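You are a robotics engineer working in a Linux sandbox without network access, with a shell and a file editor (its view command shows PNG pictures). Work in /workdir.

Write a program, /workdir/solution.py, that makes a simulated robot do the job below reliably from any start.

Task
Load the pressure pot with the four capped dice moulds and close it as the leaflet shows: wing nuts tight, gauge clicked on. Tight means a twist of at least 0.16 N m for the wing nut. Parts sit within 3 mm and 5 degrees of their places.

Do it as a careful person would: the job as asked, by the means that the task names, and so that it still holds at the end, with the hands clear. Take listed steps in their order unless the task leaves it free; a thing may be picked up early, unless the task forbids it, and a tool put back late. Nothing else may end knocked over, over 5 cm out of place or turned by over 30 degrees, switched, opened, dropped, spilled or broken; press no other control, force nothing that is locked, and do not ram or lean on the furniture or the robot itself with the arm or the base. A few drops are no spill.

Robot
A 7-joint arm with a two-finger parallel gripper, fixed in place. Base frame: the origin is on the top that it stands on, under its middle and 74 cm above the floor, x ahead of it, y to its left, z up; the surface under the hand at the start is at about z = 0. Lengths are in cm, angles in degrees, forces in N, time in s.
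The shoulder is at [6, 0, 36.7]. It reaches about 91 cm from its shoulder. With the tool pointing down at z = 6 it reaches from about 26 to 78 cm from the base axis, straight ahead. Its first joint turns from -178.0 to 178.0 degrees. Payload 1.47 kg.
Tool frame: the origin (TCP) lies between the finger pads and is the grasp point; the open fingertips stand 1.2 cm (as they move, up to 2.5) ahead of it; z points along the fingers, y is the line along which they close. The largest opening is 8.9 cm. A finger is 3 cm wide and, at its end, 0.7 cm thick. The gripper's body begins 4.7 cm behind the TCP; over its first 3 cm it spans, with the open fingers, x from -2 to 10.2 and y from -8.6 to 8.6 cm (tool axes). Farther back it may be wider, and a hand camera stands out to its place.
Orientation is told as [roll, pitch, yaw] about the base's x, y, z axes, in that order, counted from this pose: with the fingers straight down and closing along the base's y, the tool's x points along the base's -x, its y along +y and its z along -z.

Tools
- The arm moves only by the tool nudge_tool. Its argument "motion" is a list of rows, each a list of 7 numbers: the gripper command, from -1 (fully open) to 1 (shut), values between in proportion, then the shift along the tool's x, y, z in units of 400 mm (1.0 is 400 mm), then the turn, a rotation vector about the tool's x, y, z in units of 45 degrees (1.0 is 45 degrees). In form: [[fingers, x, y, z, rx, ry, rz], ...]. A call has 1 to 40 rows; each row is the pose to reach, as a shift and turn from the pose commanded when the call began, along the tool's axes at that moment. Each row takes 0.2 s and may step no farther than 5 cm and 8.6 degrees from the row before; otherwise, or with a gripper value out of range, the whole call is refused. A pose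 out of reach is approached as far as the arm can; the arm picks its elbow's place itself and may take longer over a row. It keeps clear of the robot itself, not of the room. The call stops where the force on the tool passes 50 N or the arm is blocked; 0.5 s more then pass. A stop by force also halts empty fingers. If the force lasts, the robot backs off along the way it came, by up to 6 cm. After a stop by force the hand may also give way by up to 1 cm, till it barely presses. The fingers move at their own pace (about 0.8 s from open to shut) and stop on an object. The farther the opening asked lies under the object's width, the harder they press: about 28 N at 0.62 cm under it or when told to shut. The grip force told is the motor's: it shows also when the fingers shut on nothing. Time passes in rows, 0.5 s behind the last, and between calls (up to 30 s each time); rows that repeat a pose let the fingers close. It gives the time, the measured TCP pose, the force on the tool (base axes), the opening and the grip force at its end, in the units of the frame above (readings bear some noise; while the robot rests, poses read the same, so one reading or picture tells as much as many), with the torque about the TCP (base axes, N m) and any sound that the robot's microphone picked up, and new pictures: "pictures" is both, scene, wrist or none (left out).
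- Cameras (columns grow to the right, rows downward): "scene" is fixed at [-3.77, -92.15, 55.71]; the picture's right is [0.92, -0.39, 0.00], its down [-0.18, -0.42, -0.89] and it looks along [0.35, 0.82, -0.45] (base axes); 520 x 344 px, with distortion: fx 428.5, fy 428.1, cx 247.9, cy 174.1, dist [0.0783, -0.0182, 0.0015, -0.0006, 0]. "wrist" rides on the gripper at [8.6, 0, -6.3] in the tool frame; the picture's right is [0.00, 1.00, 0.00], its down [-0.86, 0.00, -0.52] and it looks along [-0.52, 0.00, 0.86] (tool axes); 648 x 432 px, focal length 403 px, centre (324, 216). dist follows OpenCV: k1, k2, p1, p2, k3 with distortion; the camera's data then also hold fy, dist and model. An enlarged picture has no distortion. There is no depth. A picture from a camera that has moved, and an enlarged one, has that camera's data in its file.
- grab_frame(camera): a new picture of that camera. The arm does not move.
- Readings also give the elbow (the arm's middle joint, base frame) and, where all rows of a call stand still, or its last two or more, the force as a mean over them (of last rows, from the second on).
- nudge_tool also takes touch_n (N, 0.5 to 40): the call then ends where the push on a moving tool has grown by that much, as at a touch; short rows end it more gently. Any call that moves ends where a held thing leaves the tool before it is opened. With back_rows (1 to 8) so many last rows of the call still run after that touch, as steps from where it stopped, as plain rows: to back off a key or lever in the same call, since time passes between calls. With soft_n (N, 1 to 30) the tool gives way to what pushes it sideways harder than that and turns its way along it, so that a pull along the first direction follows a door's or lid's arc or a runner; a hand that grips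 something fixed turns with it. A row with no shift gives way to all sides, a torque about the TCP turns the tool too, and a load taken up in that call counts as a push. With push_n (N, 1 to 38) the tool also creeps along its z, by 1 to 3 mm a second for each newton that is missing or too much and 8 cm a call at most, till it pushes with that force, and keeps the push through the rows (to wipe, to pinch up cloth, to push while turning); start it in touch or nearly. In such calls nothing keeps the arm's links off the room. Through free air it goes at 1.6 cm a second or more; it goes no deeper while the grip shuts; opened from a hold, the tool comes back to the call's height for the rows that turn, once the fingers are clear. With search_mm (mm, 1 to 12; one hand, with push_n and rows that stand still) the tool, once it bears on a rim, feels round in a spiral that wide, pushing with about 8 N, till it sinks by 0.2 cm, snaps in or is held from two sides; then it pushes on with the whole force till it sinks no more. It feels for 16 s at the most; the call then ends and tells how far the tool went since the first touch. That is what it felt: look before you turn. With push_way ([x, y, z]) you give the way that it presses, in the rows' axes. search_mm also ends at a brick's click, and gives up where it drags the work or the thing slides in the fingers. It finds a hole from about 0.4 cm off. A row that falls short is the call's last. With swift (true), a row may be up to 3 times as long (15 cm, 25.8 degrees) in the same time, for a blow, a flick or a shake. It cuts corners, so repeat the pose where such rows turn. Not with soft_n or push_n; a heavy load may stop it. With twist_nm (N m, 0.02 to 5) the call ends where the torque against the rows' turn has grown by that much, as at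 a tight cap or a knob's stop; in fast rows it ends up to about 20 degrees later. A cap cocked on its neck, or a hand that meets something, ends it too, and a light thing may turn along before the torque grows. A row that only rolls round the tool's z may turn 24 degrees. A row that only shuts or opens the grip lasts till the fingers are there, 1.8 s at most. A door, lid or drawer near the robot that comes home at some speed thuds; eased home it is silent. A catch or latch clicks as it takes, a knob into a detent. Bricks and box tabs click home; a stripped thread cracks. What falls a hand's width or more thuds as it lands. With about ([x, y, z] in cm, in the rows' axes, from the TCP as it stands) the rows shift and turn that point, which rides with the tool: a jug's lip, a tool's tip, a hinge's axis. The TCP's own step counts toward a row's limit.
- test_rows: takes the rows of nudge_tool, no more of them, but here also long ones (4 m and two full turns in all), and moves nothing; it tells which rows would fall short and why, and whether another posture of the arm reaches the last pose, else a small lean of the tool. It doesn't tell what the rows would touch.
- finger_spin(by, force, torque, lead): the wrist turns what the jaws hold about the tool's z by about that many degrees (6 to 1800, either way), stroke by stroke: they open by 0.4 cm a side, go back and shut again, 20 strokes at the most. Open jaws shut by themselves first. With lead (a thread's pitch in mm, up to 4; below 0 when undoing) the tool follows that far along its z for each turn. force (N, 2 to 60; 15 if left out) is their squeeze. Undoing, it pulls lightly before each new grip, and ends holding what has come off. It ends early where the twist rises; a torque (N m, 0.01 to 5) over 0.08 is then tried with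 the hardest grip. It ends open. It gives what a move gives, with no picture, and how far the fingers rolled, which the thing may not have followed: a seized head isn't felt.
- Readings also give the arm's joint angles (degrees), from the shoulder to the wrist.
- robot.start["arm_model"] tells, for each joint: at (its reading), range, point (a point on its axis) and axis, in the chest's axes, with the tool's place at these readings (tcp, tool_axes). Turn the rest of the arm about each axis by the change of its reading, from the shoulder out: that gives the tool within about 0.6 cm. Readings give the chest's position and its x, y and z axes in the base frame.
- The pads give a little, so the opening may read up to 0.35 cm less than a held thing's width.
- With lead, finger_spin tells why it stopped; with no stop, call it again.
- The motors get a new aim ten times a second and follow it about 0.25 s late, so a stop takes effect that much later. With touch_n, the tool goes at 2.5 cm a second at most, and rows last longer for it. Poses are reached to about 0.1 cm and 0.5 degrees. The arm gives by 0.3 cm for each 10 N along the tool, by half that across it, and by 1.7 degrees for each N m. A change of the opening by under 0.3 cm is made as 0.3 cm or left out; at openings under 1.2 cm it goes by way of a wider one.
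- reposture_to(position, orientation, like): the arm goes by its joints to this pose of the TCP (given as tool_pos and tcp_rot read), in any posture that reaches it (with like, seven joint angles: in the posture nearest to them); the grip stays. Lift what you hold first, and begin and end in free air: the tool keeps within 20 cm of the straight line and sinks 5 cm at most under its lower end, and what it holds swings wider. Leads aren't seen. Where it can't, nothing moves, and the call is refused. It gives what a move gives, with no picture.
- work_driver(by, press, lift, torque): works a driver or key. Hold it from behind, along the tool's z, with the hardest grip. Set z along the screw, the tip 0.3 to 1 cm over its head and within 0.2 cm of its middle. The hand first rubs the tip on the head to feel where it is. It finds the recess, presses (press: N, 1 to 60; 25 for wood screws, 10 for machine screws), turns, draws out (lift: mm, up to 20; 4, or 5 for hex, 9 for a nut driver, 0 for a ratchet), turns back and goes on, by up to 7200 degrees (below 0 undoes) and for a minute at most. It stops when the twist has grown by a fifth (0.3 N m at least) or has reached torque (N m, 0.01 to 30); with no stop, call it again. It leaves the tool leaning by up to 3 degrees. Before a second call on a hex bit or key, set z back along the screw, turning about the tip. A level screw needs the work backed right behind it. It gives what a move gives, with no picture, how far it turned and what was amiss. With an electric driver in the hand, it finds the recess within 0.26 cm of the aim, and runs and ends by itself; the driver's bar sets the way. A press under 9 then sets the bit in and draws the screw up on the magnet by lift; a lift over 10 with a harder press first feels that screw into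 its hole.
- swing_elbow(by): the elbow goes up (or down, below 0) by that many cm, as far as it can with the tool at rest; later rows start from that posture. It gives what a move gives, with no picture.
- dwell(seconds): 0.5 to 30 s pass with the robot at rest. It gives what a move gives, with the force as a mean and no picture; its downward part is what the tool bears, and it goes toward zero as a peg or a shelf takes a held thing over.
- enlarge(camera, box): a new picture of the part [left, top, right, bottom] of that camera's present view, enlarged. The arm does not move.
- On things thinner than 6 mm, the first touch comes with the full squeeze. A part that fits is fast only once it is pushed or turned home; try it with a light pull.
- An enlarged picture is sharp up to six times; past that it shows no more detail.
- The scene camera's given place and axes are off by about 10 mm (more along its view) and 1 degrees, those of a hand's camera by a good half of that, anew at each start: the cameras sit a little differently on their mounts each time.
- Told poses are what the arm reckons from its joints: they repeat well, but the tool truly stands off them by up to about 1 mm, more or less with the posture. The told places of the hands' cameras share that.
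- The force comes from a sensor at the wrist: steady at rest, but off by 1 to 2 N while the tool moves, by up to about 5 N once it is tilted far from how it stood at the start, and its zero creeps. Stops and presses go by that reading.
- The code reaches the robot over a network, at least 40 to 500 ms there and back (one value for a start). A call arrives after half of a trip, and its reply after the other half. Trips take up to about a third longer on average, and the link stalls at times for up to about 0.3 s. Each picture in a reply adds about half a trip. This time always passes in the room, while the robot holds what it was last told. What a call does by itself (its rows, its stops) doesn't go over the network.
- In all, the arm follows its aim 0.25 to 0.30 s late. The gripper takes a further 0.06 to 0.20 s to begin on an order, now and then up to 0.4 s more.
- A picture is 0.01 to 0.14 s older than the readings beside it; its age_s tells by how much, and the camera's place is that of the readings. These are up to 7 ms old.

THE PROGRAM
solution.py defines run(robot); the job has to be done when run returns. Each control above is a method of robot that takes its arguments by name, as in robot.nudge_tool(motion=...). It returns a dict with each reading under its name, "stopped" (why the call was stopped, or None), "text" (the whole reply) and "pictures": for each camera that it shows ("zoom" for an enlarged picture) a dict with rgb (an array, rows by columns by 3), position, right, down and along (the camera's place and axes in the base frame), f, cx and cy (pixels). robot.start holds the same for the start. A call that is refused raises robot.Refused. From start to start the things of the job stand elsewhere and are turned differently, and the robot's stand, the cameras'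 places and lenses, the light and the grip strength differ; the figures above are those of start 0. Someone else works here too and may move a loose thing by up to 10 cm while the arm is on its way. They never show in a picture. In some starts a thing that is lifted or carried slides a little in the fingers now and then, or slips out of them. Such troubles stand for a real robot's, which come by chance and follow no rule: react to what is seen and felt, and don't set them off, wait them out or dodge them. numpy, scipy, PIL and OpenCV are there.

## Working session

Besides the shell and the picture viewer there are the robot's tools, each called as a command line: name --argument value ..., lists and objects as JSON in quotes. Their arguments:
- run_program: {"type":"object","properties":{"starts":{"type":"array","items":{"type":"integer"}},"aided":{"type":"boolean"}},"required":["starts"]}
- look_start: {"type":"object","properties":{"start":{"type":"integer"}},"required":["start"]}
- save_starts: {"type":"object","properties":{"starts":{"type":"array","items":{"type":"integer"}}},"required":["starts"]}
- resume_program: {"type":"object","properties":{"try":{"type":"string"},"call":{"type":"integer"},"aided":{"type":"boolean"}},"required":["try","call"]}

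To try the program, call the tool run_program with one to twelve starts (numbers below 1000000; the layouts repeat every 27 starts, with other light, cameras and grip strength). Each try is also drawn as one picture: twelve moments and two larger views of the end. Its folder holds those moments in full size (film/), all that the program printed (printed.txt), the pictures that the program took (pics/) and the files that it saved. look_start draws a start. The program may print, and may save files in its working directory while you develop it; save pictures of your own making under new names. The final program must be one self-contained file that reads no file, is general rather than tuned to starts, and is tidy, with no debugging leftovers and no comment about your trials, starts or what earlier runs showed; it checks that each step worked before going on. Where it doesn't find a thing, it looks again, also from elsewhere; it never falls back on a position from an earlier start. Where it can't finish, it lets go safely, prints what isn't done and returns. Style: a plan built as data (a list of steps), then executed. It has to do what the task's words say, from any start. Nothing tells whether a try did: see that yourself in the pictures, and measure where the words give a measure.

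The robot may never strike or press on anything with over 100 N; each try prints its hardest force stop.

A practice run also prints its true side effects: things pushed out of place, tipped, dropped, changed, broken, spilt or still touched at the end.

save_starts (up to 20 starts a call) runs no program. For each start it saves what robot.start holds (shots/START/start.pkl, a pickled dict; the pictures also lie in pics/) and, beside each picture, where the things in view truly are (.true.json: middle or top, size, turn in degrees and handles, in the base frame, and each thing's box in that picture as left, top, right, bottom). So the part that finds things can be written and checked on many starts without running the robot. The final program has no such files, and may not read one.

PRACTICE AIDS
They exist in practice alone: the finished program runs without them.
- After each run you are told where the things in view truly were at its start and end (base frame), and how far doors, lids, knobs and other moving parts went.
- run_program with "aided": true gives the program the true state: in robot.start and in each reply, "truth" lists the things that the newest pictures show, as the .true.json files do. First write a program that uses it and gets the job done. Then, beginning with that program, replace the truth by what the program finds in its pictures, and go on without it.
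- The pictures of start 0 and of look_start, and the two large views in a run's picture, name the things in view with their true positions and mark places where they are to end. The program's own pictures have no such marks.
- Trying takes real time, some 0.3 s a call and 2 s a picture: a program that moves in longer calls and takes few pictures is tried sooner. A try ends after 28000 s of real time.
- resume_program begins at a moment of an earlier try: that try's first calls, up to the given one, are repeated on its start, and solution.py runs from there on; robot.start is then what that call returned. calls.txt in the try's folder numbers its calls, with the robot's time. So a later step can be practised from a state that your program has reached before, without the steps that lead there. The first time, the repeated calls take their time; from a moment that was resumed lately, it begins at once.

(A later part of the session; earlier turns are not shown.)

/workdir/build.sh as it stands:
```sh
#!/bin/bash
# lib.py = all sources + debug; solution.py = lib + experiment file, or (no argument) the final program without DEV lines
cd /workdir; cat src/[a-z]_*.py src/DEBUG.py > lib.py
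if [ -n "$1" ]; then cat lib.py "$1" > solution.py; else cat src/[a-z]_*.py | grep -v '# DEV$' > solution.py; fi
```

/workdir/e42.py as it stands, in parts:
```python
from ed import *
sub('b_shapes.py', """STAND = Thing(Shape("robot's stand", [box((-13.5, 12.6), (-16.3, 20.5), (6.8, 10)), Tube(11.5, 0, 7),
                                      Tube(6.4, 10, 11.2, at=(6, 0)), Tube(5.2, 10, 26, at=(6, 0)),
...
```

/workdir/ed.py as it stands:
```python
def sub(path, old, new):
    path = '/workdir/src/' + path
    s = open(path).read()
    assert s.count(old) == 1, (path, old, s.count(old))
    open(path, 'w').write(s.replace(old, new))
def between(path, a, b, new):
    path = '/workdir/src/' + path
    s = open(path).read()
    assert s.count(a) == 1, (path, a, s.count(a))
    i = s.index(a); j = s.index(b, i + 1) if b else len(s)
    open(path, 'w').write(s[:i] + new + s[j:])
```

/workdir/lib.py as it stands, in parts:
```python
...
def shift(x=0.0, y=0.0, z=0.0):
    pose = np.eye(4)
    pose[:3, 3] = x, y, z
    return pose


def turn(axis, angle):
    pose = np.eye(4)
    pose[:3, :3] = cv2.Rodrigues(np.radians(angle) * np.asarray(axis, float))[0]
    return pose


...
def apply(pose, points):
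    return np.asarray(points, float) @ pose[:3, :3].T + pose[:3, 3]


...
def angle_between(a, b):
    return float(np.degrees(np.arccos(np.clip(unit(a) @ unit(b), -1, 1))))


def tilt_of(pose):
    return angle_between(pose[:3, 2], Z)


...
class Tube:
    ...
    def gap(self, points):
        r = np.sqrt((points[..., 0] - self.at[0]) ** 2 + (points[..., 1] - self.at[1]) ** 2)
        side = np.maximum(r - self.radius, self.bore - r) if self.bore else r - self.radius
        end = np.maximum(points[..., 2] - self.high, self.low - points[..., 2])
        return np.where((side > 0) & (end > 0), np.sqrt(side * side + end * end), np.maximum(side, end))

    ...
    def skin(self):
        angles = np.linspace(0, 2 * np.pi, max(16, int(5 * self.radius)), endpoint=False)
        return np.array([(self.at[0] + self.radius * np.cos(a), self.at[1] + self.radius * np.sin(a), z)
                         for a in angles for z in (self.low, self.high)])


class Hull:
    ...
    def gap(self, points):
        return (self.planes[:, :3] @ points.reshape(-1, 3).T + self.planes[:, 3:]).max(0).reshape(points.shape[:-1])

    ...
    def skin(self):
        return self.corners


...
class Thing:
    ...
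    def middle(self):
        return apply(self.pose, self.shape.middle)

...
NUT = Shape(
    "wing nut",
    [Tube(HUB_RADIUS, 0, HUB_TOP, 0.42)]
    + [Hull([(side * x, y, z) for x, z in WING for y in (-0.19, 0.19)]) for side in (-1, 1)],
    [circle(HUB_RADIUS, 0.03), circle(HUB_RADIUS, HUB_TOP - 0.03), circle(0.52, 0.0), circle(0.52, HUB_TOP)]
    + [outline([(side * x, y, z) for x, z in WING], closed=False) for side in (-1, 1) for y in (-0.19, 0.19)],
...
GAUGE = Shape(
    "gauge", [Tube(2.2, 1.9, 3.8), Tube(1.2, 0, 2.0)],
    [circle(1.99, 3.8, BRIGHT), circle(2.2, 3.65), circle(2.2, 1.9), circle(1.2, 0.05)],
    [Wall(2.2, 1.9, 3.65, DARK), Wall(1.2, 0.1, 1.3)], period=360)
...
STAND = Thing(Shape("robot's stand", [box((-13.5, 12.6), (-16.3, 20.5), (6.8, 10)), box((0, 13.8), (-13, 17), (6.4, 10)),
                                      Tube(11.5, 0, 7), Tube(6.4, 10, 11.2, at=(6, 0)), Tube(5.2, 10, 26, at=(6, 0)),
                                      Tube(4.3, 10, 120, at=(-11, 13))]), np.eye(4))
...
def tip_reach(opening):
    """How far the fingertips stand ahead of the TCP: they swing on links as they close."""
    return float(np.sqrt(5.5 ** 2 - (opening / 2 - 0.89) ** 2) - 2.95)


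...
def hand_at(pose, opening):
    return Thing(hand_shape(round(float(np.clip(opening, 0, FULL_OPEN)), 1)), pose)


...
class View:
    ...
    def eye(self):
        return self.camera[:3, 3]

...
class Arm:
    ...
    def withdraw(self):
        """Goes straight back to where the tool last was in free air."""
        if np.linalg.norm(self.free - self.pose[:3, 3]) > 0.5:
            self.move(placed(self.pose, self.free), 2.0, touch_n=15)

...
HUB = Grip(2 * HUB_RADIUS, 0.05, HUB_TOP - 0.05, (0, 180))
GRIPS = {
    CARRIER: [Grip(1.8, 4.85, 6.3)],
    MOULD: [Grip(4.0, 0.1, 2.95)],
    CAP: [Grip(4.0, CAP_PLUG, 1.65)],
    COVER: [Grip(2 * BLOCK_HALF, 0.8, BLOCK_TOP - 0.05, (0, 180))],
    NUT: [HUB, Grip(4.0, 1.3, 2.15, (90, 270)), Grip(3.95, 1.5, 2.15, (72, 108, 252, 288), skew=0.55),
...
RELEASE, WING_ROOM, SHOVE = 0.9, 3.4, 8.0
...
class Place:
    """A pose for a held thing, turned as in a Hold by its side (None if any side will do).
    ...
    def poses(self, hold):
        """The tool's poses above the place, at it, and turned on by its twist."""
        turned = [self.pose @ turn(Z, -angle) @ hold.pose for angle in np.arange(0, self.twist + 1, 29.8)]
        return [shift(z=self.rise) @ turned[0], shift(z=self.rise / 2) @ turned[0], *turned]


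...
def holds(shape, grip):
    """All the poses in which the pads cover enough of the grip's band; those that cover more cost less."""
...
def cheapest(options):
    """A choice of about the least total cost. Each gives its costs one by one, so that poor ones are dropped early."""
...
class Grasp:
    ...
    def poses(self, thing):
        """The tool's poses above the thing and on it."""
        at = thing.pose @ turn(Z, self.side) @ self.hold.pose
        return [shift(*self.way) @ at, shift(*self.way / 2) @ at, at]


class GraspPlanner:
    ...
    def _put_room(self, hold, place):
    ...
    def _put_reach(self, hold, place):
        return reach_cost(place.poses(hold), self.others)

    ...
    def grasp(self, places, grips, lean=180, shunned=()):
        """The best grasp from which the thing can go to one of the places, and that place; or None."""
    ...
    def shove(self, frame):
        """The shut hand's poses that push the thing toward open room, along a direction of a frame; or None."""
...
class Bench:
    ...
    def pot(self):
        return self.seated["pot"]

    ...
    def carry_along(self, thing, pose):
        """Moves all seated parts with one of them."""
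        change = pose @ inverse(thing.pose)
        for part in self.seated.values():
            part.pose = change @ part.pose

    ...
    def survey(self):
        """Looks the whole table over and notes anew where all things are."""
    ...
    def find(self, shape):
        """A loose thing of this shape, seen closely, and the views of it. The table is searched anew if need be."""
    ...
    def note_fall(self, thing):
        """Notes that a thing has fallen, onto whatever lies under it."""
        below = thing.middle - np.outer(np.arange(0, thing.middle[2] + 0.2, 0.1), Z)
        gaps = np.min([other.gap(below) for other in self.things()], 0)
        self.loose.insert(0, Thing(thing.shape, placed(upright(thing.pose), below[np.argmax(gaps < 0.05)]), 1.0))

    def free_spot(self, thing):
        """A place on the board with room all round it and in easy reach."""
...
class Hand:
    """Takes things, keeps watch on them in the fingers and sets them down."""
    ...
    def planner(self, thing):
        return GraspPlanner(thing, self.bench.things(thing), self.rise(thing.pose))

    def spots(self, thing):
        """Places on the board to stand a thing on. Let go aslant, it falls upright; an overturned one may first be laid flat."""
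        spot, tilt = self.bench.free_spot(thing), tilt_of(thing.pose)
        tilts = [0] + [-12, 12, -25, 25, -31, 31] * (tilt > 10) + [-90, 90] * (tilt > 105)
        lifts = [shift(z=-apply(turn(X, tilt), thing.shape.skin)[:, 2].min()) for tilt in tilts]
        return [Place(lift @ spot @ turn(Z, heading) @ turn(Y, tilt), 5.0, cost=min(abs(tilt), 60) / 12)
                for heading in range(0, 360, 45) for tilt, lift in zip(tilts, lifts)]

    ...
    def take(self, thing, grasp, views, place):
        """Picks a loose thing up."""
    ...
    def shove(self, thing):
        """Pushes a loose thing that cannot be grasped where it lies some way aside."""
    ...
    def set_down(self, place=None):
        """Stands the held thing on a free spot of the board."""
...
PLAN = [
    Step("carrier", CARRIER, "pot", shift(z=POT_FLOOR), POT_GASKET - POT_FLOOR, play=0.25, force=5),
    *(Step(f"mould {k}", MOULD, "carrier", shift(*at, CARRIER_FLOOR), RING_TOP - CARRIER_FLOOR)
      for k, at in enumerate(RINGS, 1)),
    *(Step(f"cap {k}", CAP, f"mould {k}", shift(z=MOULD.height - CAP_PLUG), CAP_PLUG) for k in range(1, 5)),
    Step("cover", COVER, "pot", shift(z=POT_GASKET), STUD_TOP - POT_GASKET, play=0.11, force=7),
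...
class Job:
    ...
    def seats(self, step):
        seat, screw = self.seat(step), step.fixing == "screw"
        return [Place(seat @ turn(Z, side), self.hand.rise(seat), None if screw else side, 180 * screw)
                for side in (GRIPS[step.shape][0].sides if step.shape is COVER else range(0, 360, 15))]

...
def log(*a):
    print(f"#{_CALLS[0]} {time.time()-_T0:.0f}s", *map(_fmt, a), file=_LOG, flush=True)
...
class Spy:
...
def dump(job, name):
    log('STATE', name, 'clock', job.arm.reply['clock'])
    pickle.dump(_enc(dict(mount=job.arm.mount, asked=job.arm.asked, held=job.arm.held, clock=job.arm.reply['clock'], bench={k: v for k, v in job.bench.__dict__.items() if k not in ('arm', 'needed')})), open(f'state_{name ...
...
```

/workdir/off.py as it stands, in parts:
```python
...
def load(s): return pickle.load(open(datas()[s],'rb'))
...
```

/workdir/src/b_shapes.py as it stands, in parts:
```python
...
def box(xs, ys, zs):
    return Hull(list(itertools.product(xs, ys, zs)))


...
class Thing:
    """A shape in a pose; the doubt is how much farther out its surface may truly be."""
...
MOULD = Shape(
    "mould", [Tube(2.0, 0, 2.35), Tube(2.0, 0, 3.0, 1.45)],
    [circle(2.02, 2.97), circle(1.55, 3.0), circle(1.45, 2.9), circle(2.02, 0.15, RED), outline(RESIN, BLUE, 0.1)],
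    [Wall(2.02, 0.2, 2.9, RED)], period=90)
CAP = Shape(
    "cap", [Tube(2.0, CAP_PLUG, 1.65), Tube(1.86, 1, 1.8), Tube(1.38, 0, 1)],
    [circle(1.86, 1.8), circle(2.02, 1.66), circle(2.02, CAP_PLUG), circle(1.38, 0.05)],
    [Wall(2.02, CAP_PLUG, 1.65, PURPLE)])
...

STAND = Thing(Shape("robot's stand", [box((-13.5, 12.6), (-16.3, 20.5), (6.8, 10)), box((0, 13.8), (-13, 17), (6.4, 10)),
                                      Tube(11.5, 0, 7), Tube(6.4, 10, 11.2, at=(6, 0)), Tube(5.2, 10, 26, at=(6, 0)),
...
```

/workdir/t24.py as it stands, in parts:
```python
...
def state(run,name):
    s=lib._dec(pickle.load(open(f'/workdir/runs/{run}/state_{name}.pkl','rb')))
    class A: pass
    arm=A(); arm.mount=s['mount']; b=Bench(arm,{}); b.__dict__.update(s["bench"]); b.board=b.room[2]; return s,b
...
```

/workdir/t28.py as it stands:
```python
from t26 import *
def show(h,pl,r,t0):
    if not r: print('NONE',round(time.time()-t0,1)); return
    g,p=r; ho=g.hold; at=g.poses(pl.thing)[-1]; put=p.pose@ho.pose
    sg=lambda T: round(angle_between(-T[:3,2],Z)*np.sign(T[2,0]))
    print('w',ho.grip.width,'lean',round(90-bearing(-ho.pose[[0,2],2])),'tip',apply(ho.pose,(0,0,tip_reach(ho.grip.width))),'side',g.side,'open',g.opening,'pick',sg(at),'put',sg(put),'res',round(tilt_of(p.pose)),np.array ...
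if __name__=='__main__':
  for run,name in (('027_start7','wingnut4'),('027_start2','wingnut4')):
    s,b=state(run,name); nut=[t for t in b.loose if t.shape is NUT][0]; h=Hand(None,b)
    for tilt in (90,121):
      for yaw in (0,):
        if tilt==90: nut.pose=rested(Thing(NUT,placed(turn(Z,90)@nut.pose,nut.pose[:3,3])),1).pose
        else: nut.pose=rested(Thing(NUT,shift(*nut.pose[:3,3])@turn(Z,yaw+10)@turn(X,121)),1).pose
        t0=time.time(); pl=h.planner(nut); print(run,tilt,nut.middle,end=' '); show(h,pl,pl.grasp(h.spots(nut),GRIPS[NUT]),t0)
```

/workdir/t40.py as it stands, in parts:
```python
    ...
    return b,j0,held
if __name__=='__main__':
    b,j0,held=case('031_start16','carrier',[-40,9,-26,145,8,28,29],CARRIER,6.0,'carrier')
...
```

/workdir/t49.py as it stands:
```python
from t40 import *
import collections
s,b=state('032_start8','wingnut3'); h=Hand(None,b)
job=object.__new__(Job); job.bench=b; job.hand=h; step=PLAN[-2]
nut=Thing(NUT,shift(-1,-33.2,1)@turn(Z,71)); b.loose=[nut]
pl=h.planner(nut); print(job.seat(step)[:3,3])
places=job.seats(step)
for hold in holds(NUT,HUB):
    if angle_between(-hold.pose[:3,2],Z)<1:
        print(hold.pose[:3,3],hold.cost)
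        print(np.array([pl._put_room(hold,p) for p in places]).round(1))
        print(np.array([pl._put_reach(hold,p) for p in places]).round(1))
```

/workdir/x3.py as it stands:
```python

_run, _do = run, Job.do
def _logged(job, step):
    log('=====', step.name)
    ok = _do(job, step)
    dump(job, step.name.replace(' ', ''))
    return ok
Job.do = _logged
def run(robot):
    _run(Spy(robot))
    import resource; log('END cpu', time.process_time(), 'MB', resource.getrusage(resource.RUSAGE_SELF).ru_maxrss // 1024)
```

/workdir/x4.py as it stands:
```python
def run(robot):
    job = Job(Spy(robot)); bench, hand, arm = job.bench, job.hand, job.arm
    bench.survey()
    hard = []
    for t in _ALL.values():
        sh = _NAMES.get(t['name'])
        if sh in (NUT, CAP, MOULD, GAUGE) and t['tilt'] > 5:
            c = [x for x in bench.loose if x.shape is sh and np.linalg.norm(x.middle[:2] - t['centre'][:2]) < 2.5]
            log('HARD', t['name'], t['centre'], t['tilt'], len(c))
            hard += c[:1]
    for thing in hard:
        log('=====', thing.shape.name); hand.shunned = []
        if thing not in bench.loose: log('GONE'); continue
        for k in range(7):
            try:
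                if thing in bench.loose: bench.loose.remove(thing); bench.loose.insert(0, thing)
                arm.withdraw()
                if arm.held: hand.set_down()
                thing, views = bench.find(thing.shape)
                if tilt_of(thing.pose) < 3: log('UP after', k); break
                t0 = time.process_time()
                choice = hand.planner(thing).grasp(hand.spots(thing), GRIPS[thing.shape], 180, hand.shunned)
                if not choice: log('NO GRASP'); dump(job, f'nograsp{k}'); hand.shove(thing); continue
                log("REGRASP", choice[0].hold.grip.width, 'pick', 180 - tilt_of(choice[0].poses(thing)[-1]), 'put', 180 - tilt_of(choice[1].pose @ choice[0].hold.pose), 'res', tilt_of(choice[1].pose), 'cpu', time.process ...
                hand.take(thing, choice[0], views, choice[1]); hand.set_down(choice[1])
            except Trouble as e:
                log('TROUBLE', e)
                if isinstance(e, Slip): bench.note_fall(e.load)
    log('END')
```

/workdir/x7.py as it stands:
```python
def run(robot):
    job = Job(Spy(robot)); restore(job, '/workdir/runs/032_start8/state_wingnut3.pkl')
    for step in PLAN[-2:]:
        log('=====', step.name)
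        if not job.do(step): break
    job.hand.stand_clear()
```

```bash
cd /workdir && cat >> t49.py <<'E'
print([(t.shape.name,t.middle.round(1),t.doubt) for t in pl.solid])
hold=[h_ for h_ in holds(NUT,HUB) if angle_between(-h_.pose[:3,2],Z)<1][0]
seat=job.seat(step)
for side in range(0,360,15):
    pose=seat@turn(Z,side)@hold.pose
    out=[]
    for op in (HUB.width,HUB.width+WING_ROOM):
        sh=hand_at(pose,op).shape; pts=apply(pose,sh.skin); sl=0.035*(tip_reach(op)-sh.skin[:,2])
        out.append(min((round(float((t.gap(pts)-sl).min()),2),t.shape.name,pts[(t.gap(pts)-sl).argmin()].round(1).tolist()) for t in pl.solid))
    print(side,out)
E
python t49.py | tail -25
```

```text
[('table', array([0., 0., 0.]), 0.0), ("robot's stand", array([ 0.,  0., 60.]), 0.0), ('board', array([ 28.2, -14.1,   0.5]), 0.0), ('leaflet', array([ 40.1, -26. ,  14. ]), 0.0), ('wall', array([ 40.1, -26. ,  75. ]), 0.0), ('cloth', array([72.2, 28.3,  7. ]), 0.5), ('pot', array([ 25.8, -11.6,   5.9]), 0.0), ('carrier', array([ 25.9, -11.6,   5.1]), 0.0), ('mould', array([ 25.9, -15.9,   3.8]), 0.0), ('mould', array([ 30.4, -11.6,   3.8]), 0.0), ('mould', array([25.7, -7. ,  3.8]), 0.0), ('mould', array([ 21.2, -11.5,   3.8]), 0.0), ('cap', array([ 25.8, -16. ,   5.6]), 0.0), ('cap', array([ 30.4, -11.5,   5.6]), 0.0), ('cap', array([25.7, -7.1,  5.6]), 0.0), ('cap', array([ 21.3, -11.5,   5.6]), 0.0), ('cover', array([ 25.8, -11.6,  11.3]), 0.0), ('wing nut', array([ 25.7, -20.7,  10.5]), 0.0), ('wing nut', array([25.8, -2.6, 10.4]), 0.0), ('wing nut', array([ 34.7, -11.6,  10.4]), 0.0), ("arm's column", array([ 0.,  0., 22.]), 0.0)]
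0 [(0.1, 'cover', [16.8, -13.8, 9.5]), (-0.23, "robot's stand", [13.4, -10.4, 9.8])]
15 [(0.1, 'cover', [17.4, -13.7, 9.5]), (-0.23, "robot's stand", [13.4, -10.9, 9.8])]
30 [(0.1, 'cover', [17.2, -13.3, 9.5]), (-0.23, "robot's stand", [13.5, -11.4, 9.8])]
45 [(0.1, 'cover', [15.9, -13.1, 9.5]), (-0.23, "robot's stand", [13.5, -10.1, 9.8])]
60 [(0.1, 'cover', [16.0, -13.4, 9.5]), (-0.23, "robot's stand", [13.2, -11.0, 9.8])]
75 [(-1.31, "arm's column", [10.2, -2.8, 20.2]), (-1.3, "arm's column", [10.2, -2.8, 20.2])]
90 [(-1.43, "arm's column", [9.4, -3.6, 20.2]), (-1.42, "arm's column", [9.4, -3.6, 20.2])]
105 [(-0.95, "arm's column", [8.0, -5.1, 20.2]), (-0.94, "arm's column", [8.0, -5.1, 20.2])]
120 [(0.1, 'cover', [15.8, -13.0, 9.5]), (0.36, 'cover', [16.1, -14.8, 9.8])]
135 [(0.1, 'cover', [15.7, -13.2, 9.5]), (0.36, 'cover', [16.1, -14.9, 9.8])]
150 [(0.1, 'cover', [15.7, -13.5, 9.5]), (0.36, 'cover', [16.2, -15.2, 9.8])]
165 [(0.1, 'cover', [16.2, -13.7, 9.5]), (0.05, "robot's stand", [13.8, -9.6, 9.8])]
180 [(0.1, 'cover', [16.8, -13.8, 9.5]), (-0.23, "robot's stand", [13.4, -10.4, 9.8])]
195 [(0.1, 'cover', [17.4, -13.7, 9.5]), (-0.23, "robot's stand", [13.4, -10.9, 9.8])]
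210 [(0.1, 'cover', [17.2, -13.3, 9.5]), (-0.23, "robot's stand", [13.5, -11.4, 9.8])]
225 [(0.1, 'cover', [15.9, -13.1, 9.5]), (-0.23, "robot's stand", [13.5, -10.1, 9.8])]
240 [(0.1, 'cover', [16.0, -13.4, 9.5]), (-0.23, "robot's stand", [13.2, -11.0, 9.8])]
255 [(0.1, 'cover', [16.2, -13.7, 9.5]), (-0.23, "robot's stand", [13.2, -12.0, 9.8])]
270 [(0.1, 'cover', [16.7, -13.8, 9.5]), (-0.14, "robot's stand", [13.7, -12.6, 9.8])]
285 [(0.1, 'cover', [17.3, -13.7, 9.5]), (0.36, 'cover', [16.4, -15.2, 9.8])]
300 [(0.1, 'cover', [15.8, -13.0, 9.5]), (0.36, 'cover', [16.1, -14.8, 9.8])]
315 [(0.1, 'cover', [15.7, -13.2, 9.5]), (0.36, 'cover', [16.1, -14.9, 9.8])]
330 [(0.1, 'cover', [15.7, -13.5, 9.5]), (0.36, 'cover', [16.2, -15.2, 9.8])]
345 [(0.1, 'cover', [16.2, -13.7, 9.5]), (0.05, "robot's stand", [13.8, -9.6, 9.8])]
```

```bash
cd /workdir && grep -h " pot \[" runs/02[7-9]_start*/log.txt runs/03[0-2]_start*/log.txt | grep moved | sed -E 's/.*moved \[([^]]*)\].*/\1/' | awk '{s=sqrt($1*$1+$2*$2); print s}' | sort -rn | head -8; awk '/===== wing nut 4/{f=1} /===== gauge/{f=0} f' runs/027_start8/log.txt | grep -vE "  fits|creep" | cut -c1-170 | head -50; ls runs/*/oracle.pkl; grep -l oracle t*.py
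```

```text
57053389361246453588662681600
12.7656
1.45245
1.37412
1.364
1.30545
1.15261
1.14272
#908 1914s ===== wing nut 4
#916 1927s inspect wing nut 2 [-13.58 -27.69 1.10] tilt 0.00 score 0.75 | err [0.02 0.01 0.00] tilt 0 yawerr 0.36
#923 1939s hover [-0.03 -0.09 0.00] 0.76 | err [-0.02 -0.08 0.00] tilt 0 yawerr 0.37
#927 1945s grip 1.68 21.40 [0.69 -0.18 -0.17] [0.01 0.01 -0.06]
#928 1946s gripped [-0.10 0.00 -0.17] [-0.03 2.59 0.15] 0.80 | err [0.01 -0.00 0.00] tilt 0 yawerr 0.50
#938 1965s   travel True 1 [28, -34, -56, 165, 138, -44, -154] [17, -12, 17]
#941 1967s in hand [-0.02 0.02 -0.01] [-0.02 -0.17 0.08] 0.88 | err [0.08 -0.02 -0.00] tilt 0 yawerr 0.60
#942 1968s base [0.08 -0.01 -0.00] 0.78 | err [0.06 -0.06 -0.05] tilt 0 yawerr -0.27
#948 1982s down [0.00 0.00] [0.07 -0.04 0.31] [2.38 0.47 0.64]
#950 1989s down [0.00 0.00] [0.10 0.01 -0.14] [2.98 -0.97 3.41]
#956 2001s down [0.20 -0.05] [0.18 -0.03 0.33] [-0.18 0.45 0.11]
#958 2008s down [0.20 -0.05] [0.12 -0.01 -0.14] [-3.06 2.89 4.72]
#964 2020s down [0.05 0.20] [0.13 0.13 0.50] [-0.42 -2.33 3.43]
#970 2032s down [-0.05 -0.10] [0.04 -0.06 0.44] [1.22 1.67 2.82]
#976 2045s down [0.20 0.00] [0.15 -0.00 -0.11] [-0.72 0.66 4.36]
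#977 2050s stroke 0 179.80 [16.78 -11.61 13.00] [-3.64 0.11 2.19] 0.02 1.68
#979 2062s stroke 1 180.10 [16.80 -11.62 12.83] [-2.74 -1.39 1.79] 0.01 1.59
#981 2069s pull True [0.00 0.01 0.00] [0.50 -1.20 -0.40]
#984 2082s stroke 2 180.30 [16.76 -11.60 12.95] [-2.54 -0.49 -2.61] 0.02 1.59
#986 2095s stroke 3 180.80 [16.73 -11.60 12.97] [-3.34 -0.69 -1.21] 0.02 1.59
#988 2109s stroke 4 180.40 [16.74 -11.60 12.81] [-2.34 0.11 -0.51] 0.02 1.59
#990 2123s stroke 5 180.10 [16.76 -11.58 12.82] [-2.64 -0.79 -0.71] 0.02 1.59
#992 2137s stroke 6 180.50 [16.77 -11.61 12.72] [-3.44 0.11 -1.11] 0.01 1.59
#994 2155s stroke 7 180.40 [16.75 -11.60 12.70] [-3.84 -0.19 -1.61] -0.00 1.59
#996 2172s stroke 8 180.70 [16.79 -11.60 12.61] [-3.44 0.71 -1.21] 0.03 1.59
#998 2191s stroke 9 180.50 [16.81 -11.61 12.56] [-3.34 0.01 -1.21] 0.03 1.59
#1000 2212s stroke 10 180.40 [16.82 -11.62 12.51] [-0.64 2.01 -3.61] -0.05 1.59
#1002 2230s stroke 11 180.30 [16.79 -11.57 12.44] [-2.94 0.11 -1.71] 0.02 1.59
#1004 2246s STOPPED nudge_tool stopped in row 6: the torque grew by the amount asked; the commanded pose is now the measured one
#1004 2246s stroke 12 97.00 [16.83 -11.59 12.37] [0.36 0.61 -3.81] -0.14 1.68
#1006 2255s STOPPED nudge_tool stopped in row 7: the torque grew by the amount asked; the commanded pose is now the measured one
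#1017 2276s check wing nut 4 [-0.16 0.09 0.06] [-0.30 -0.61 27.44] 0.77 | err [0.03 0.05 0.08] tilt 0 yawerr 0.17
#1017 2276s STATE wingnut4 clock 1932.10
runs/030_start20/oracle.pkl
t33.py
t34.py
```

```bash
cd /workdir && grep -H " pot \[" runs/02[7-9]_start*/log.txt runs/03[0-2]_start*/log.txt | grep moved | awk '{l=$0; sub(/.*moved \[/,"",l); split(l,a,/[] ]/); if (a[1]*a[1]+a[2]*a[2]>1.5) print}' | cut -c1-230; cat t33.py t34.py; cat tab.py | head -20
```

```text
runs/028_start4/log.txt:#46 75s pot [26.50 -10.08 1.00] -90.05 0.82 moved [-0.49 -1.21] 1.09 mount [1.27 0.28 -0.74] [0.36 -0.07 -0.49] | err [0.00 -0.08 -0.05] tilt 0 yawerr -0.05
runs/029_start16/log.txt:#38 81s pot [26.50 -10.01 1.00] -90.02 0.78 moved [-1.11 0.81] -2.02 mount [-0.24 0.47 -1.09] [-0.22 -0.30 0.17] | err [-0.00 -0.01 -0.05] tilt 0 yawerr -0.02
runs/031_start16/log.txt:#37 91s pot [26.50 -10.01 1.00] -90.04 0.78 moved [-1.09 0.82] -1.83 mount [-0.24 0.45 -1.10] [-0.24 -0.30 0.18] | err [0.00 -0.01 -0.05] tilt 0 yawerr -0.04
runs/031_start18/log.txt:#48 87s pot [26.54 -9.91 1.00] -89.89 0.82 moved [1.14 -0.90] -0.28 mount [0.25 -0.70 -0.51] [0.81 0.30 0.32] | err [0.04 0.09 -0.05] tilt 0 yawerr 0.11
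runs/031_start26/log.txt:#2001 3987s pot [37.37 13.17 8.77] -155.49 0.49 moved [10.81 -6.79] -39.65 mount [0.28 0.23 -1.46] [-0.24 0.23 0.24] | err [-14.78 -18.97 94.54] tilt 0 yawerr -65.49
runs/031_start26/log.txt:#2062 4084s pot [-43249096699051056809824485376.00 -37210279121798068096783613952.00 9517890189240247143890944.00] 121.04 0.24 moved [-43249096699051056809824485376.00 -37210279121798068096783613952.00] -3
from off import *
import re, collections
D=pickle.load(open('runs/030_start20/oracle.pkl','rb'))
print(collections.Counter(re.sub(r'-?[\d.]+','#',str(d[2]))[:170] for d in D).most_common(8))
rows=[]
for pose,op,r,_ in D:
    sh=hand_at(pose,op).shape; pts=apply(pose,sh.skin); g=STAND.gap(pts); i=g.argmin()
    bad=bool(r) and 'no clear posture' in r
    rows.append((g[i],op,bad,not r,*sh.skin[i],*pts[i]))
R=np.array(rows)
for lo in np.arange(0,3,.25):
    m=(R[:,0]>=lo)&(R[:,0]<lo+.25); print(lo,m.sum(),'bad',R[m,2].sum(),'direct ok',R[m,3].sum())
print('bad with large gap'); print(R[(R[:,2]==1)][np.argsort(-R[(R[:,2]==1),0])][:25])
print('ok with small gap'); print(R[(R[:,2]==0)][np.argsort(R[(R[:,2]==0),0])][:25])
from off import *
D=pickle.load(open('runs/030_start20/oracle.pkl','rb'))
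P=[];B=[]
for pose,op,r,_ in D:
    if r and "robot's body" not in r: continue
    if r and 'another posture' in r: continue
    pts=hand_at(pose,op).skin; P.append(pts[STAND.gap(pts)<3.5]); B.append(bool(r))
B=np.array(B); print(len(B),B.sum())
res=[]
for xm in np.arange(12.6,14.3,.2):
  for ym in np.arange(-16.6,-12,.4):
    for zl in (5.5,6,6.4,6.8,7.2):
      for zh in (10,10.5,11,11.5):
        hit=np.array([((p[:,0]<xm)&(p[:,1]>ym)&(p[:,2]>zl)&(p[:,2]<zh)).any() for p in P])
        res.append((2*(B&~hit).sum()+(hit&~B).sum(),(B&~hit).sum(),(hit&~B).sum(),xm,ym,zl,zh))
print(np.array(sorted(res)[:12]))
import matplotlib
import json,pickle,sys,numpy as np
from PIL import Image
for s in range(int(sys.argv[1]),int(sys.argv[2])):
    d=pickle.load(open(f'shots/{s}/start.pkl','rb'))
    t=json.load(open(f'shots/{s}/pics/000_scene.true.json'))['things']
    print(s,'tool',d['tool_pos'],'cam',d['pictures']['scene']['position'])
    by={}
    for x in t: by.setdefault(x['name'],[]).append(','.join(str(a) for a in (*x['centre'],x.get('yaw'))+((x.get('tilt'),) if x.get('tilt') else ())))
    print('   ',' | '.join(k.split()[-1]+' '+'; '.join(v) for k,v in by.items()))
```

```bash
cd /workdir && python tab.py 0 27 2>/dev/null | grep -oE "pot [-0-9.,]+" | sort | uniq -c; cat > t50.py <<'E'
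from off import *
D=pickle.load(open('runs/030_start20/oracle.pkl','rb'))
P=[];B=[]
for pose,op,r,_ in D:
    if r and "robot's body" not in r: continue
    if r and 'another posture' in r: continue
    pts=hand_at(pose,op).skin; P.append(pts[STAND.gap(pts)<3.5]); B.append(bool(r))
B=np.array(B); print(len(B),B.sum())
for xm,ym,zl,zh in ((13.8,-13,6.4,10),(13.8,-13,6.4,9.5),(13.8,-13,6.4,9),(13.8,-13,6.4,8.5),(13.8,-9,6.4,10),(13.0,-13,6.4,10)):
    hit=np.array([((p[:,0]<xm)&(p[:,1]>ym)&(p[:,2]>zl)&(p[:,2]<zh)).any() for p in P])
    print(xm,ym,zl,zh,'missed bad',(B&~hit).sum(),'false',(hit&~B).sum())
E
python t50.py
```

```text
      1 pot 25.8,-11.7,6.0,-135.0
     11 pot 26.5,-10.0,6.0,-90.0
      1 pot 26.5,-20.0,6.0,-90.0
      1 pot 26.5,0.0,6.0,-90.0
      3 pot 26.5,10.0,6.0,-90.0
      1 pot 26.5,20.0,6.0,-90.0
642 34
13.8 -13 6.4 10 missed bad 1 false 9
13.8 -13 6.4 9.5 missed bad 2 false 6
13.8 -13 6.4 9 missed bad 6 false 4
13.8 -13 6.4 8.5 missed bad 7 false 3
13.8 -9 6.4 10 missed bad 17 false 3
13.0 -13 6.4 10 missed bad 22 false 1
```

```bash
cd /workdir && python - <<'E'
from ed import *
sub('b_shapes.py','box((0, 13.8), (-13, 17), (6.4, 10))','box((0, 13.8), (-13, 17), (6.4, 9.4))')
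E
./build.sh x3.py; cat > t51.py <<'E'
from t40 import *
import os
from multiprocessing import Pool
def one(lay):
    ds=[d for d in sorted(glob.glob('runs/0*_start*')) if int(d.split('start')[1])%27==lay and os.path.exists(d+'/state_wingnut3.pkl')]
    if not ds: return lay,'none'
    run=ds[-1].split('/')[1]; out=[]
    for k,step in enumerate(PLAN):
        name=PLAN[max(k-1,0)].name.replace(' ','')
        try: s,b=state(run,name)
        except Exception as e: out.append('?'); continue
        if k==0: del b.seated['carrier']
        h=Hand(None,b); job=object.__new__(Job); job.bench=b; job.hand=h
        b.loose=[t for t in b.loose if t.shape is not step.shape]
        worst=0
        for d in ((0,0),(-.25,0),(.25,.0)):
            b.carry_along(b.pot,shift(*d)@b.pot.pose)
            th=Thing(step.shape,shift(40,-30,1)); pl=h.planner(th)
            hs=[x for x in holds(step.shape,GRIPS[step.shape][0]) if angle_between(-x.pose[:3,2],Z)<(21 if step.shape in (MOULD,CAP) else 1)]
            def costs(x,p):
                yield x.cost; yield pl._put_room(x,p); yield pl._put_reach(x,p)
            c=cheapest([((x,p),costs(x,p)) for x in hs for p in job.seats(step)])
            worst=max(worst,sum(costs(*c)) if c else np.inf)
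            b.carry_along(b.pot,shift(*-np.array(d))@b.pot.pose)
        out.append(round(worst,1))
    return lay,run,b.pot.pose[:2,3].round().tolist(),out
if __name__=='__main__':
    for r in Pool(4).imap(one,range(27)): print(*r,flush=True)
E
nproc; time timeout 570 python t51.py
```

```text
2
0 032_start0 [26.0, 0.0] [np.float64(0.2), np.float64(1.7), np.float64(1.7), np.float64(1.5), np.float64(1.6), np.float64(1.4), np.float64(1.4), np.float64(1.6), np.float64(1.4), np.float64(0.1), np.float64(1.5), np.float64(1.8), np.float64(1.4), np.float64(1.7), np.float64(0.1)]
1 032_start1 [27.0, -20.0] [np.float64(0.2), np.float64(1.5), np.float64(1.5), np.float64(1.5), np.float64(1.5), np.float64(1.4), np.float64(1.4), np.float64(1.4), np.float64(1.4), np.float64(0.1), np.float64(1.4), np.float64(1.5), np.float64(1.5), np.float64(1.5), np.float64(0.1)]
2 032_start2 [27.0, -10.0] [np.float64(0.2), np.float64(1.6), np.float64(1.5), np.float64(1.5), np.float64(1.5), np.float64(1.4), np.float64(1.4), np.float64(1.5), np.float64(1.4), np.float64(0.1), np.float64(1.5), np.float64(1.8), np.float64(1.4), np.float64(1.5), np.float64(0.1)]
3 027_start3 [26.0, -10.0] [np.float64(0.2), np.float64(1.7), np.float64(1.6), np.float64(1.5), np.float64(1.6), np.float64(1.4), np.float64(1.4), np.float64(1.5), np.float64(1.4), np.float64(0.1), np.float64(1.5), np.float64(1.8), np.float64(1.4), np.float64(1.5), np.float64(0.1)]
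4 027_start4 [27.0, -10.0] [np.float64(0.2), np.float64(1.8), np.float64(1.6), np.float64(1.5), np.float64(1.7), np.float64(1.5), np.float64(1.4), np.float64(1.5), np.float64(1.4), np.float64(0.1), np.float64(1.5), np.float64(1.8), np.float64(1.5), np.float64(1.5), np.float64(0.1)]
5 027_start5 [27.0, 10.0] [np.float64(0.2), np.float64(1.6), np.float64(1.5), np.float64(1.5), np.float64(1.6), np.float64(1.4), np.float64(1.4), np.float64(1.4), np.float64(1.4), np.float64(0.1), np.float64(1.5), np.float64(1.5), np.float64(1.4), np.float64(1.8), np.float64(0.1)]
6 032_start6 [27.0, -10.0] [np.float64(0.2), np.float64(1.6), np.float64(1.5), np.float64(1.5), np.float64(1.5), np.float64(1.4), np.float64(1.4), np.float64(1.5), np.float64(1.4), np.float64(0.1), np.float64(1.5), np.float64(1.8), np.float64(1.5), np.float64(1.5), np.float64(0.1)]
7 032_start7 [27.0, 0.0] [np.float64(0.2), np.float64(1.6), np.float64(1.6), np.float64(1.7), np.float64(1.5), np.float64(1.4), np.float64(1.4), np.float64(1.7), np.float64(1.5), np.float64(0.1), np.float64(1.4), np.float64(1.8), np.float64(1.5), np.float64(1.7), np.float64(0.1)]
8 032_start8 [26.0, -12.0] [np.float64(0.2), np.float64(1.6), np.float64(1.7), np.float64(1.6), np.float64(1.4), np.float64(1.4), np.float64(1.5), np.float64(1.4), np.float64(1.4), np.float64(0.1), np.float64(1.5), np.float64(1.5), np.float64(1.4), np.float64(1.8), np.float64(0.1)]
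9 031_start9 [26.0, -10.0] [np.float64(0.2), np.float64(1.7), np.float64(1.5), np.float64(1.6), np.float64(1.6), np.float64(1.4), np.float64(1.4), np.float64(1.5), np.float64(1.4), np.float64(0.1), np.float64(1.5), np.float64(1.8), np.float64(1.5), np.float64(1.5), np.float64(0.1)]
10 031_start10 [27.0, 10.0] [np.float64(0.2), np.float64(1.6), np.float64(1.6), np.float64(1.4), np.float64(1.6), np.float64(1.5), np.float64(1.4), np.float64(1.4), np.float64(1.5), np.float64(0.1), np.float64(1.5), np.float64(1.5), np.float64(1.4), np.float64(1.8), np.float64(0.1)]
11 027_start11 [27.0, -10.0] [np.float64(0.2), np.float64(1.6), np.float64(1.6), np.float64(1.6), np.float64(1.5), np.float64(1.4), np.float64(1.4), np.float64(1.5), np.float64(1.4), np.float64(0.1), np.float64(1.5), np.float64(1.8), np.float64(1.5), np.float64(1.5), np.float64(0.1)]
12 032_start12 [26.0, -10.0] [np.float64(0.2), np.float64(1.6), np.float64(1.6), np.float64(1.5), np.float64(1.5), np.float64(1.4), np.float64(1.4), np.float64(1.6), np.float64(1.4), np.float64(0.1), np.float64(1.5), np.float64(1.8), np.float64(1.5), np.float64(1.5), np.float64(0.1)]
13 031_start13 [26.0, -10.0] [np.float64(0.2), np.float64(1.7), np.float64(1.6), np.float64(1.5), np.float64(1.6), np.float64(1.4), np.float64(1.4), np.float64(1.5), np.float64(1.4), np.float64(0.1), np.float64(1.5), np.float64(1.8), np.float64(1.5), np.float64(1.5), np.float64(0.1)]
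14 031_start14 [27.0, -10.0] [np.float64(0.2), np.float64(1.5), np.float64(1.7), np.float64(1.7), np.float64(1.5), np.float64(1.4), np.float64(1.4), np.float64(1.5), np.float64(1.4), np.float64(0.1), np.float64(1.5), np.float64(1.8), np.float64(1.4), np.float64(1.5), np.float64(0.1)]
15 031_start15 [26.0, -10.0] [np.float64(0.2), np.float64(1.5), np.float64(1.5), np.float64(1.6), np.float64(1.5), np.float64(1.4), np.float64(1.4), np.float64(1.5), np.float64(1.4), np.float64(0.1), np.float64(1.5), np.float64(1.8), np.float64(1.5), np.float64(1.5), np.float64(0.1)]
real	9m30.021s
user	0m0.869s
sys	0m0.243s
```

```bash
cd /workdir && cat > t52.py <<'E'
from t40 import *
s,b=state('032_start0','mould4'); h=Hand(None,b)
for shape in (CAP,GAUGE,NUT,MOULD):
  for tilt in (180,90):
    th=[t for t in b.loose if t.shape is shape] or [Thing(shape,np.eye(4))]; th=th[0]; old=th.pose
    th.pose=shift(*h.bench.free_spot(th)[:3,3])@turn(Y,tilt); th.pose=shift(z=1-th.skin[:,2].min())@th.pose
    t0=time.time(); pl=h.planner(th); print(shape.name,tilt,th.middle,end=' '); show(h,pl,pl.grasp(h.spots(th),GRIPS[shape]),t0); th.pose=old
E
python t52.py
```

```text
cap 180 [37.14 25.74  1.9 ] w 4.0 lean 240 tip [0.72 0.   0.1 ] side 195 open 6.0 pick 60 put -30 res 90 [7.5 0.9 0.1 0.2 0.  0. ] 5.7
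cap 90 [38.04 25.74  3.  ] w 4.0 lean 80 tip [-0.39  0.    2.  ] side 180 open 7.2 pick -10 put 68 res 12 [2.7 0.6 0.2 0.2 0.1 0. ] 3.4
gauge 180 [ 37.91 -16.99   2.9 ] w 4.4 lean 150 tip [-0.5   0.    2.87] side 105 open 6.4 pick -30 put 60 res 90 [6.1 1.2 0.2 0.1 0.2 0. ] 7.1
gauge 90 [ 39.81 -16.99   3.2 ] w 4.4 lean -70 tip [0.94 0.   1.96] side 0 open 6.4 pick 20 put -45 res 25 [3.2 0.2 0.  0.  0.  0. ] 5.3
wing nut 180 [37.21 18.31  2.1 ] w 1.68 lean 150 tip [0.85 0.   1.27] side 0 open 3.6799999999999997 pick -30 put 60 res 90 [6.7 1.2 0.3 0.4 0.  0. ] 5.1
wing nut 90 [38.31 18.31  3.02] w 0.38 lean -60 tip [-0.78  0.    1.9 ] side 0 open 3.58 pick 30 put -48 res 12 [2.2 0.3 0.2 0.  0.  0. ] 2.6
mould 180 [16.5 32.1  2.5] w 4.0 lean 160 tip [0.  0.  1.8] side 0 open 6.0 pick -20 put 70 res 90 [5.5 0.3 0.1 0.  0.2 0. ] 2.8
mould 90 [18.  32.1  3. ] w 4.0 lean -30 tip [0.   0.   1.33] side 0 open 6.0 pick 60 put -30 res 0 [0.8 0.7 0.1 0.  0.  0. ] 3.1
```

```bash
cd /workdir && cat > x8.py <<'E'

def run(robot):
    job = Job(Spy(robot)); bench, hand, arm = job.bench, job.hand, job.arm
    bench.survey()
    def flipspots(thing):
        spot = bench.free_spot(thing)
        tilts = [180, -168, 168, -155, 155, -149, 149] + [-90, 90] * (tilt_of(thing.pose) < 75)
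        lifts = [shift(z=-apply(turn(X, tilt), thing.shape.skin)[:, 2].min()) for tilt in tilts]
        return [Place(lift @ spot @ turn(Z, heading) @ turn(Y, tilt), 5.0, cost=min(180 - abs(tilt), 60) / 12)
                for heading in range(0, 360, 45) for tilt, lift in zip(tilts, lifts)]
    for rep in range(2):
      for goal, spots in ((180, flipspots), (0, hand.spots)):
        log('=====', 'goal', goal); hand.shunned = []
        for k in range(6):
            try:
                arm.withdraw()
                if arm.held: hand.set_down()
                thing, views = bench.find(CAP)
                bench.loose.remove(thing); bench.loose.insert(0, thing)
                if abs(tilt_of(thing.pose) - goal) < 3: log('THERE after', k); break
                choice = hand.planner(thing).grasp(spots(thing), GRIPS[CAP], 180, hand.shunned)
                if not choice: log('NO GRASP'); dump(job, f'nograsp{k}'); hand.shove(thing); continue
                log("REGRASP", 'pick', 180 - tilt_of(choice[0].poses(thing)[-1]), 'put', 180 - tilt_of(choice[1].pose @ choice[0].hold.pose), 'res', tilt_of(choice[1].pose))
                hand.take(thing, choice[0], views, choice[1]); hand.set_down(choice[1])
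            except Trouble as e:
                log('TROUBLE', e)
                if isinstance(e, Slip): bench.note_fall(e.load)
      bench.loose.sort(key=lambda t: t is thing)
      if rep == 0: continue
    log('END')
E
./build.sh x8.py
```

```text
(no output)
```

run_program --starts '[3,9]' --aided true

```text
start 3: the program ran to its end; ended at 679 s after 357 calls; force stops 0; side effects: none; picture: runs/034_start3/film.png
truly, at the start (base frame, cm): mould carrier middle [22.5, 11.0, 4.2], turned -90.0 degrees; dice mould middle [18.5, 29.5, 2.5], turned 90.0 degrees; mould cap middle [35.1, 30.5, 1.9], turned -114.0 degrees; dice mould middle [18.5, 22.1, 2.5], turned 90.0 degrees; mould cap middle [37.5, 22.1, 1.9], turned 90.0 degrees; dice mould middle [26.0, 29.5, 2.5], turned 90.0 degrees; mould cap middle [44.1, 27.2, 1.9], turned 67.0 degrees; dice mould middle [29.2, 23.1, 2.5], turned -128.0 degrees; mould cap middle [36.7, 6.1, 1.9], turned -18.0 degrees; pot cover middle [38.4, -50.2, 3.5], turned -38.0 degrees; wing nut middle [19.0, -36.5, 2.1], turned -76.0 degrees; wing nut middle [8.9, -28.8, 1.1], turned 161.0 degrees; wing nut middle [18.2, -50.5, 2.1], turned -30.0 degrees; pressure gauge middle [38.3, -28.8, 2.9], turned -115.0 degrees; teal t-shirt middle [30.7, 56.8, 4.6], its own corners (two of the hem, then the upper outer ends) [[31.2, 59.6, 4.6], [21.4, 55.8, 0.1], [29.0, 59.4, 0.1], [38.0, 44.9, 0.1]], the middle of its top edge [29.5, 53.9, 0.7], 12% lying open
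truly, at the end (base frame, cm): mould carrier middle [22.5, 11.0, 4.2], turned -90.0 degrees; dice mould middle [18.5, 29.5, 2.5], turned 90.0 degrees; mould cap middle [35.1, 30.5, 1.9], turned -114.0 degrees; dice mould middle [18.5, 22.1, 2.5], turned 90.0 degrees; mould cap middle [43.3, 24.6, 1.9], turned 146.0 degrees; dice mould middle [26.0, 29.5, 2.5], turned 90.0 degrees; mould cap middle [41.8, 13.7, 1.9], turned 124.0 degrees; dice mould middle [29.2, 23.1, 2.5], turned -128.0 degrees; mould cap middle [36.7, 6.1, 1.9], turned -18.0 degrees; pot cover middle [38.4, -50.2, 3.5], turned -38.0 degrees; wing nut middle [19.0, -36.5, 2.1], turned -76.0 degrees; wing nut middle [8.9, -28.8, 1.1], turned 161.0 degrees; wing nut middle [18.2, -50.5, 2.1], turned -30.0 degrees; pressure gauge middle [38.3, -28.8, 2.9], turned -115.0 degrees; pot leaflet middle [59.5, -9.5, 13.3], turned -88.0 degrees; teal t-shirt middle [30.7, 56.8, 4.6], its own corners (two of the hem, then the upper outer ends) [[31.2, 59.6, 4.6], [21.4, 55.8, 0.1], [29.0, 59.4, 0.1], [38.0, 44.9, 0.1]], the middle of its top edge [29.5, 53.9, 0.7], 12% lying open

start 9: the program ran to its end; ended at 609 s after 374 calls; force stops 0; side effects: none; picture: runs/034_start9/film.png
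truly, at the start (base frame, cm): mould carrier middle [22.5, 11.0, 4.2], turned -90.0 degrees; dice mould middle [18.5, 29.5, 2.5], turned 90.0 degrees; mould cap middle [37.5, 29.5, 1.9], turned 90.0 degrees; dice mould middle [18.5, 22.1, 2.5], turned 90.0 degrees; mould cap middle [33.2, 22.9, 1.9], turned -99.0 degrees; dice mould middle [31.7, 30.7, 2.5], turned 99.0 degrees; mould cap middle [40.5, 17.4, 1.9], turned 129.0 degrees; dice mould middle [26.0, 22.1, 2.5], turned 90.0 degrees; mould cap middle [43.5, 9.2, 1.9], turned 172.0 degrees; pot cover middle [35.0, -42.5, 3.5], turned -90.0 degrees; wing nut middle [8.6, -48.6, 1.1], turned -146.0 degrees; wing nut middle [14.7, -34.8, 2.1], turned -19.0 degrees; wing nut middle [23.7, -24.6, 2.1], turned 164.0 degrees; wing nut middle [17.8, -52.5, 2.1], turned 94.0 degrees; pressure gauge middle [43.8, 1.9, 2.9], turned -31.0 degrees; pot leaflet middle [59.4, -9.1, 13.3], turned -91.0 degrees
truly, at the end (base frame, cm): mould carrier middle [22.5, 11.0, 4.2], turned -90.0 degrees; dice mould middle [18.5, 29.5, 2.5], turned 90.0 degrees; mould cap middle [43.2, 29.2, 1.9], turned 169.0 degrees; dice mould middle [18.5, 22.1, 2.5], turned 90.0 degrees; mould cap middle [33.2, 22.9, 1.9], turned -99.0 degrees; dice mould middle [31.7, 30.7, 2.5], turned 99.0 degrees; mould cap middle [40.0, -23.4, 1.9], turned 101.0 degrees; dice mould middle [26.0, 22.1, 2.5], turned 90.0 degrees; mould cap middle [43.5, 9.2, 1.9], turned 172.0 degrees; pot cover middle [35.0, -42.5, 3.5], turned -90.0 degrees; wing nut middle [8.6, -48.6, 1.1], turned -146.0 degrees; wing nut middle [14.7, -34.8, 2.1], turned -19.0 degrees; wing nut middle [23.7, -24.6, 2.1], turned 164.0 degrees; wing nut middle [17.8, -52.5, 2.1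], turned 94.0 degrees; pressure gauge middle [43.8, 1.9, 2.9], turned -31.0 degrees; pot leaflet middle [59.4, -9.1, 13.3], turned -91.0 degrees
```

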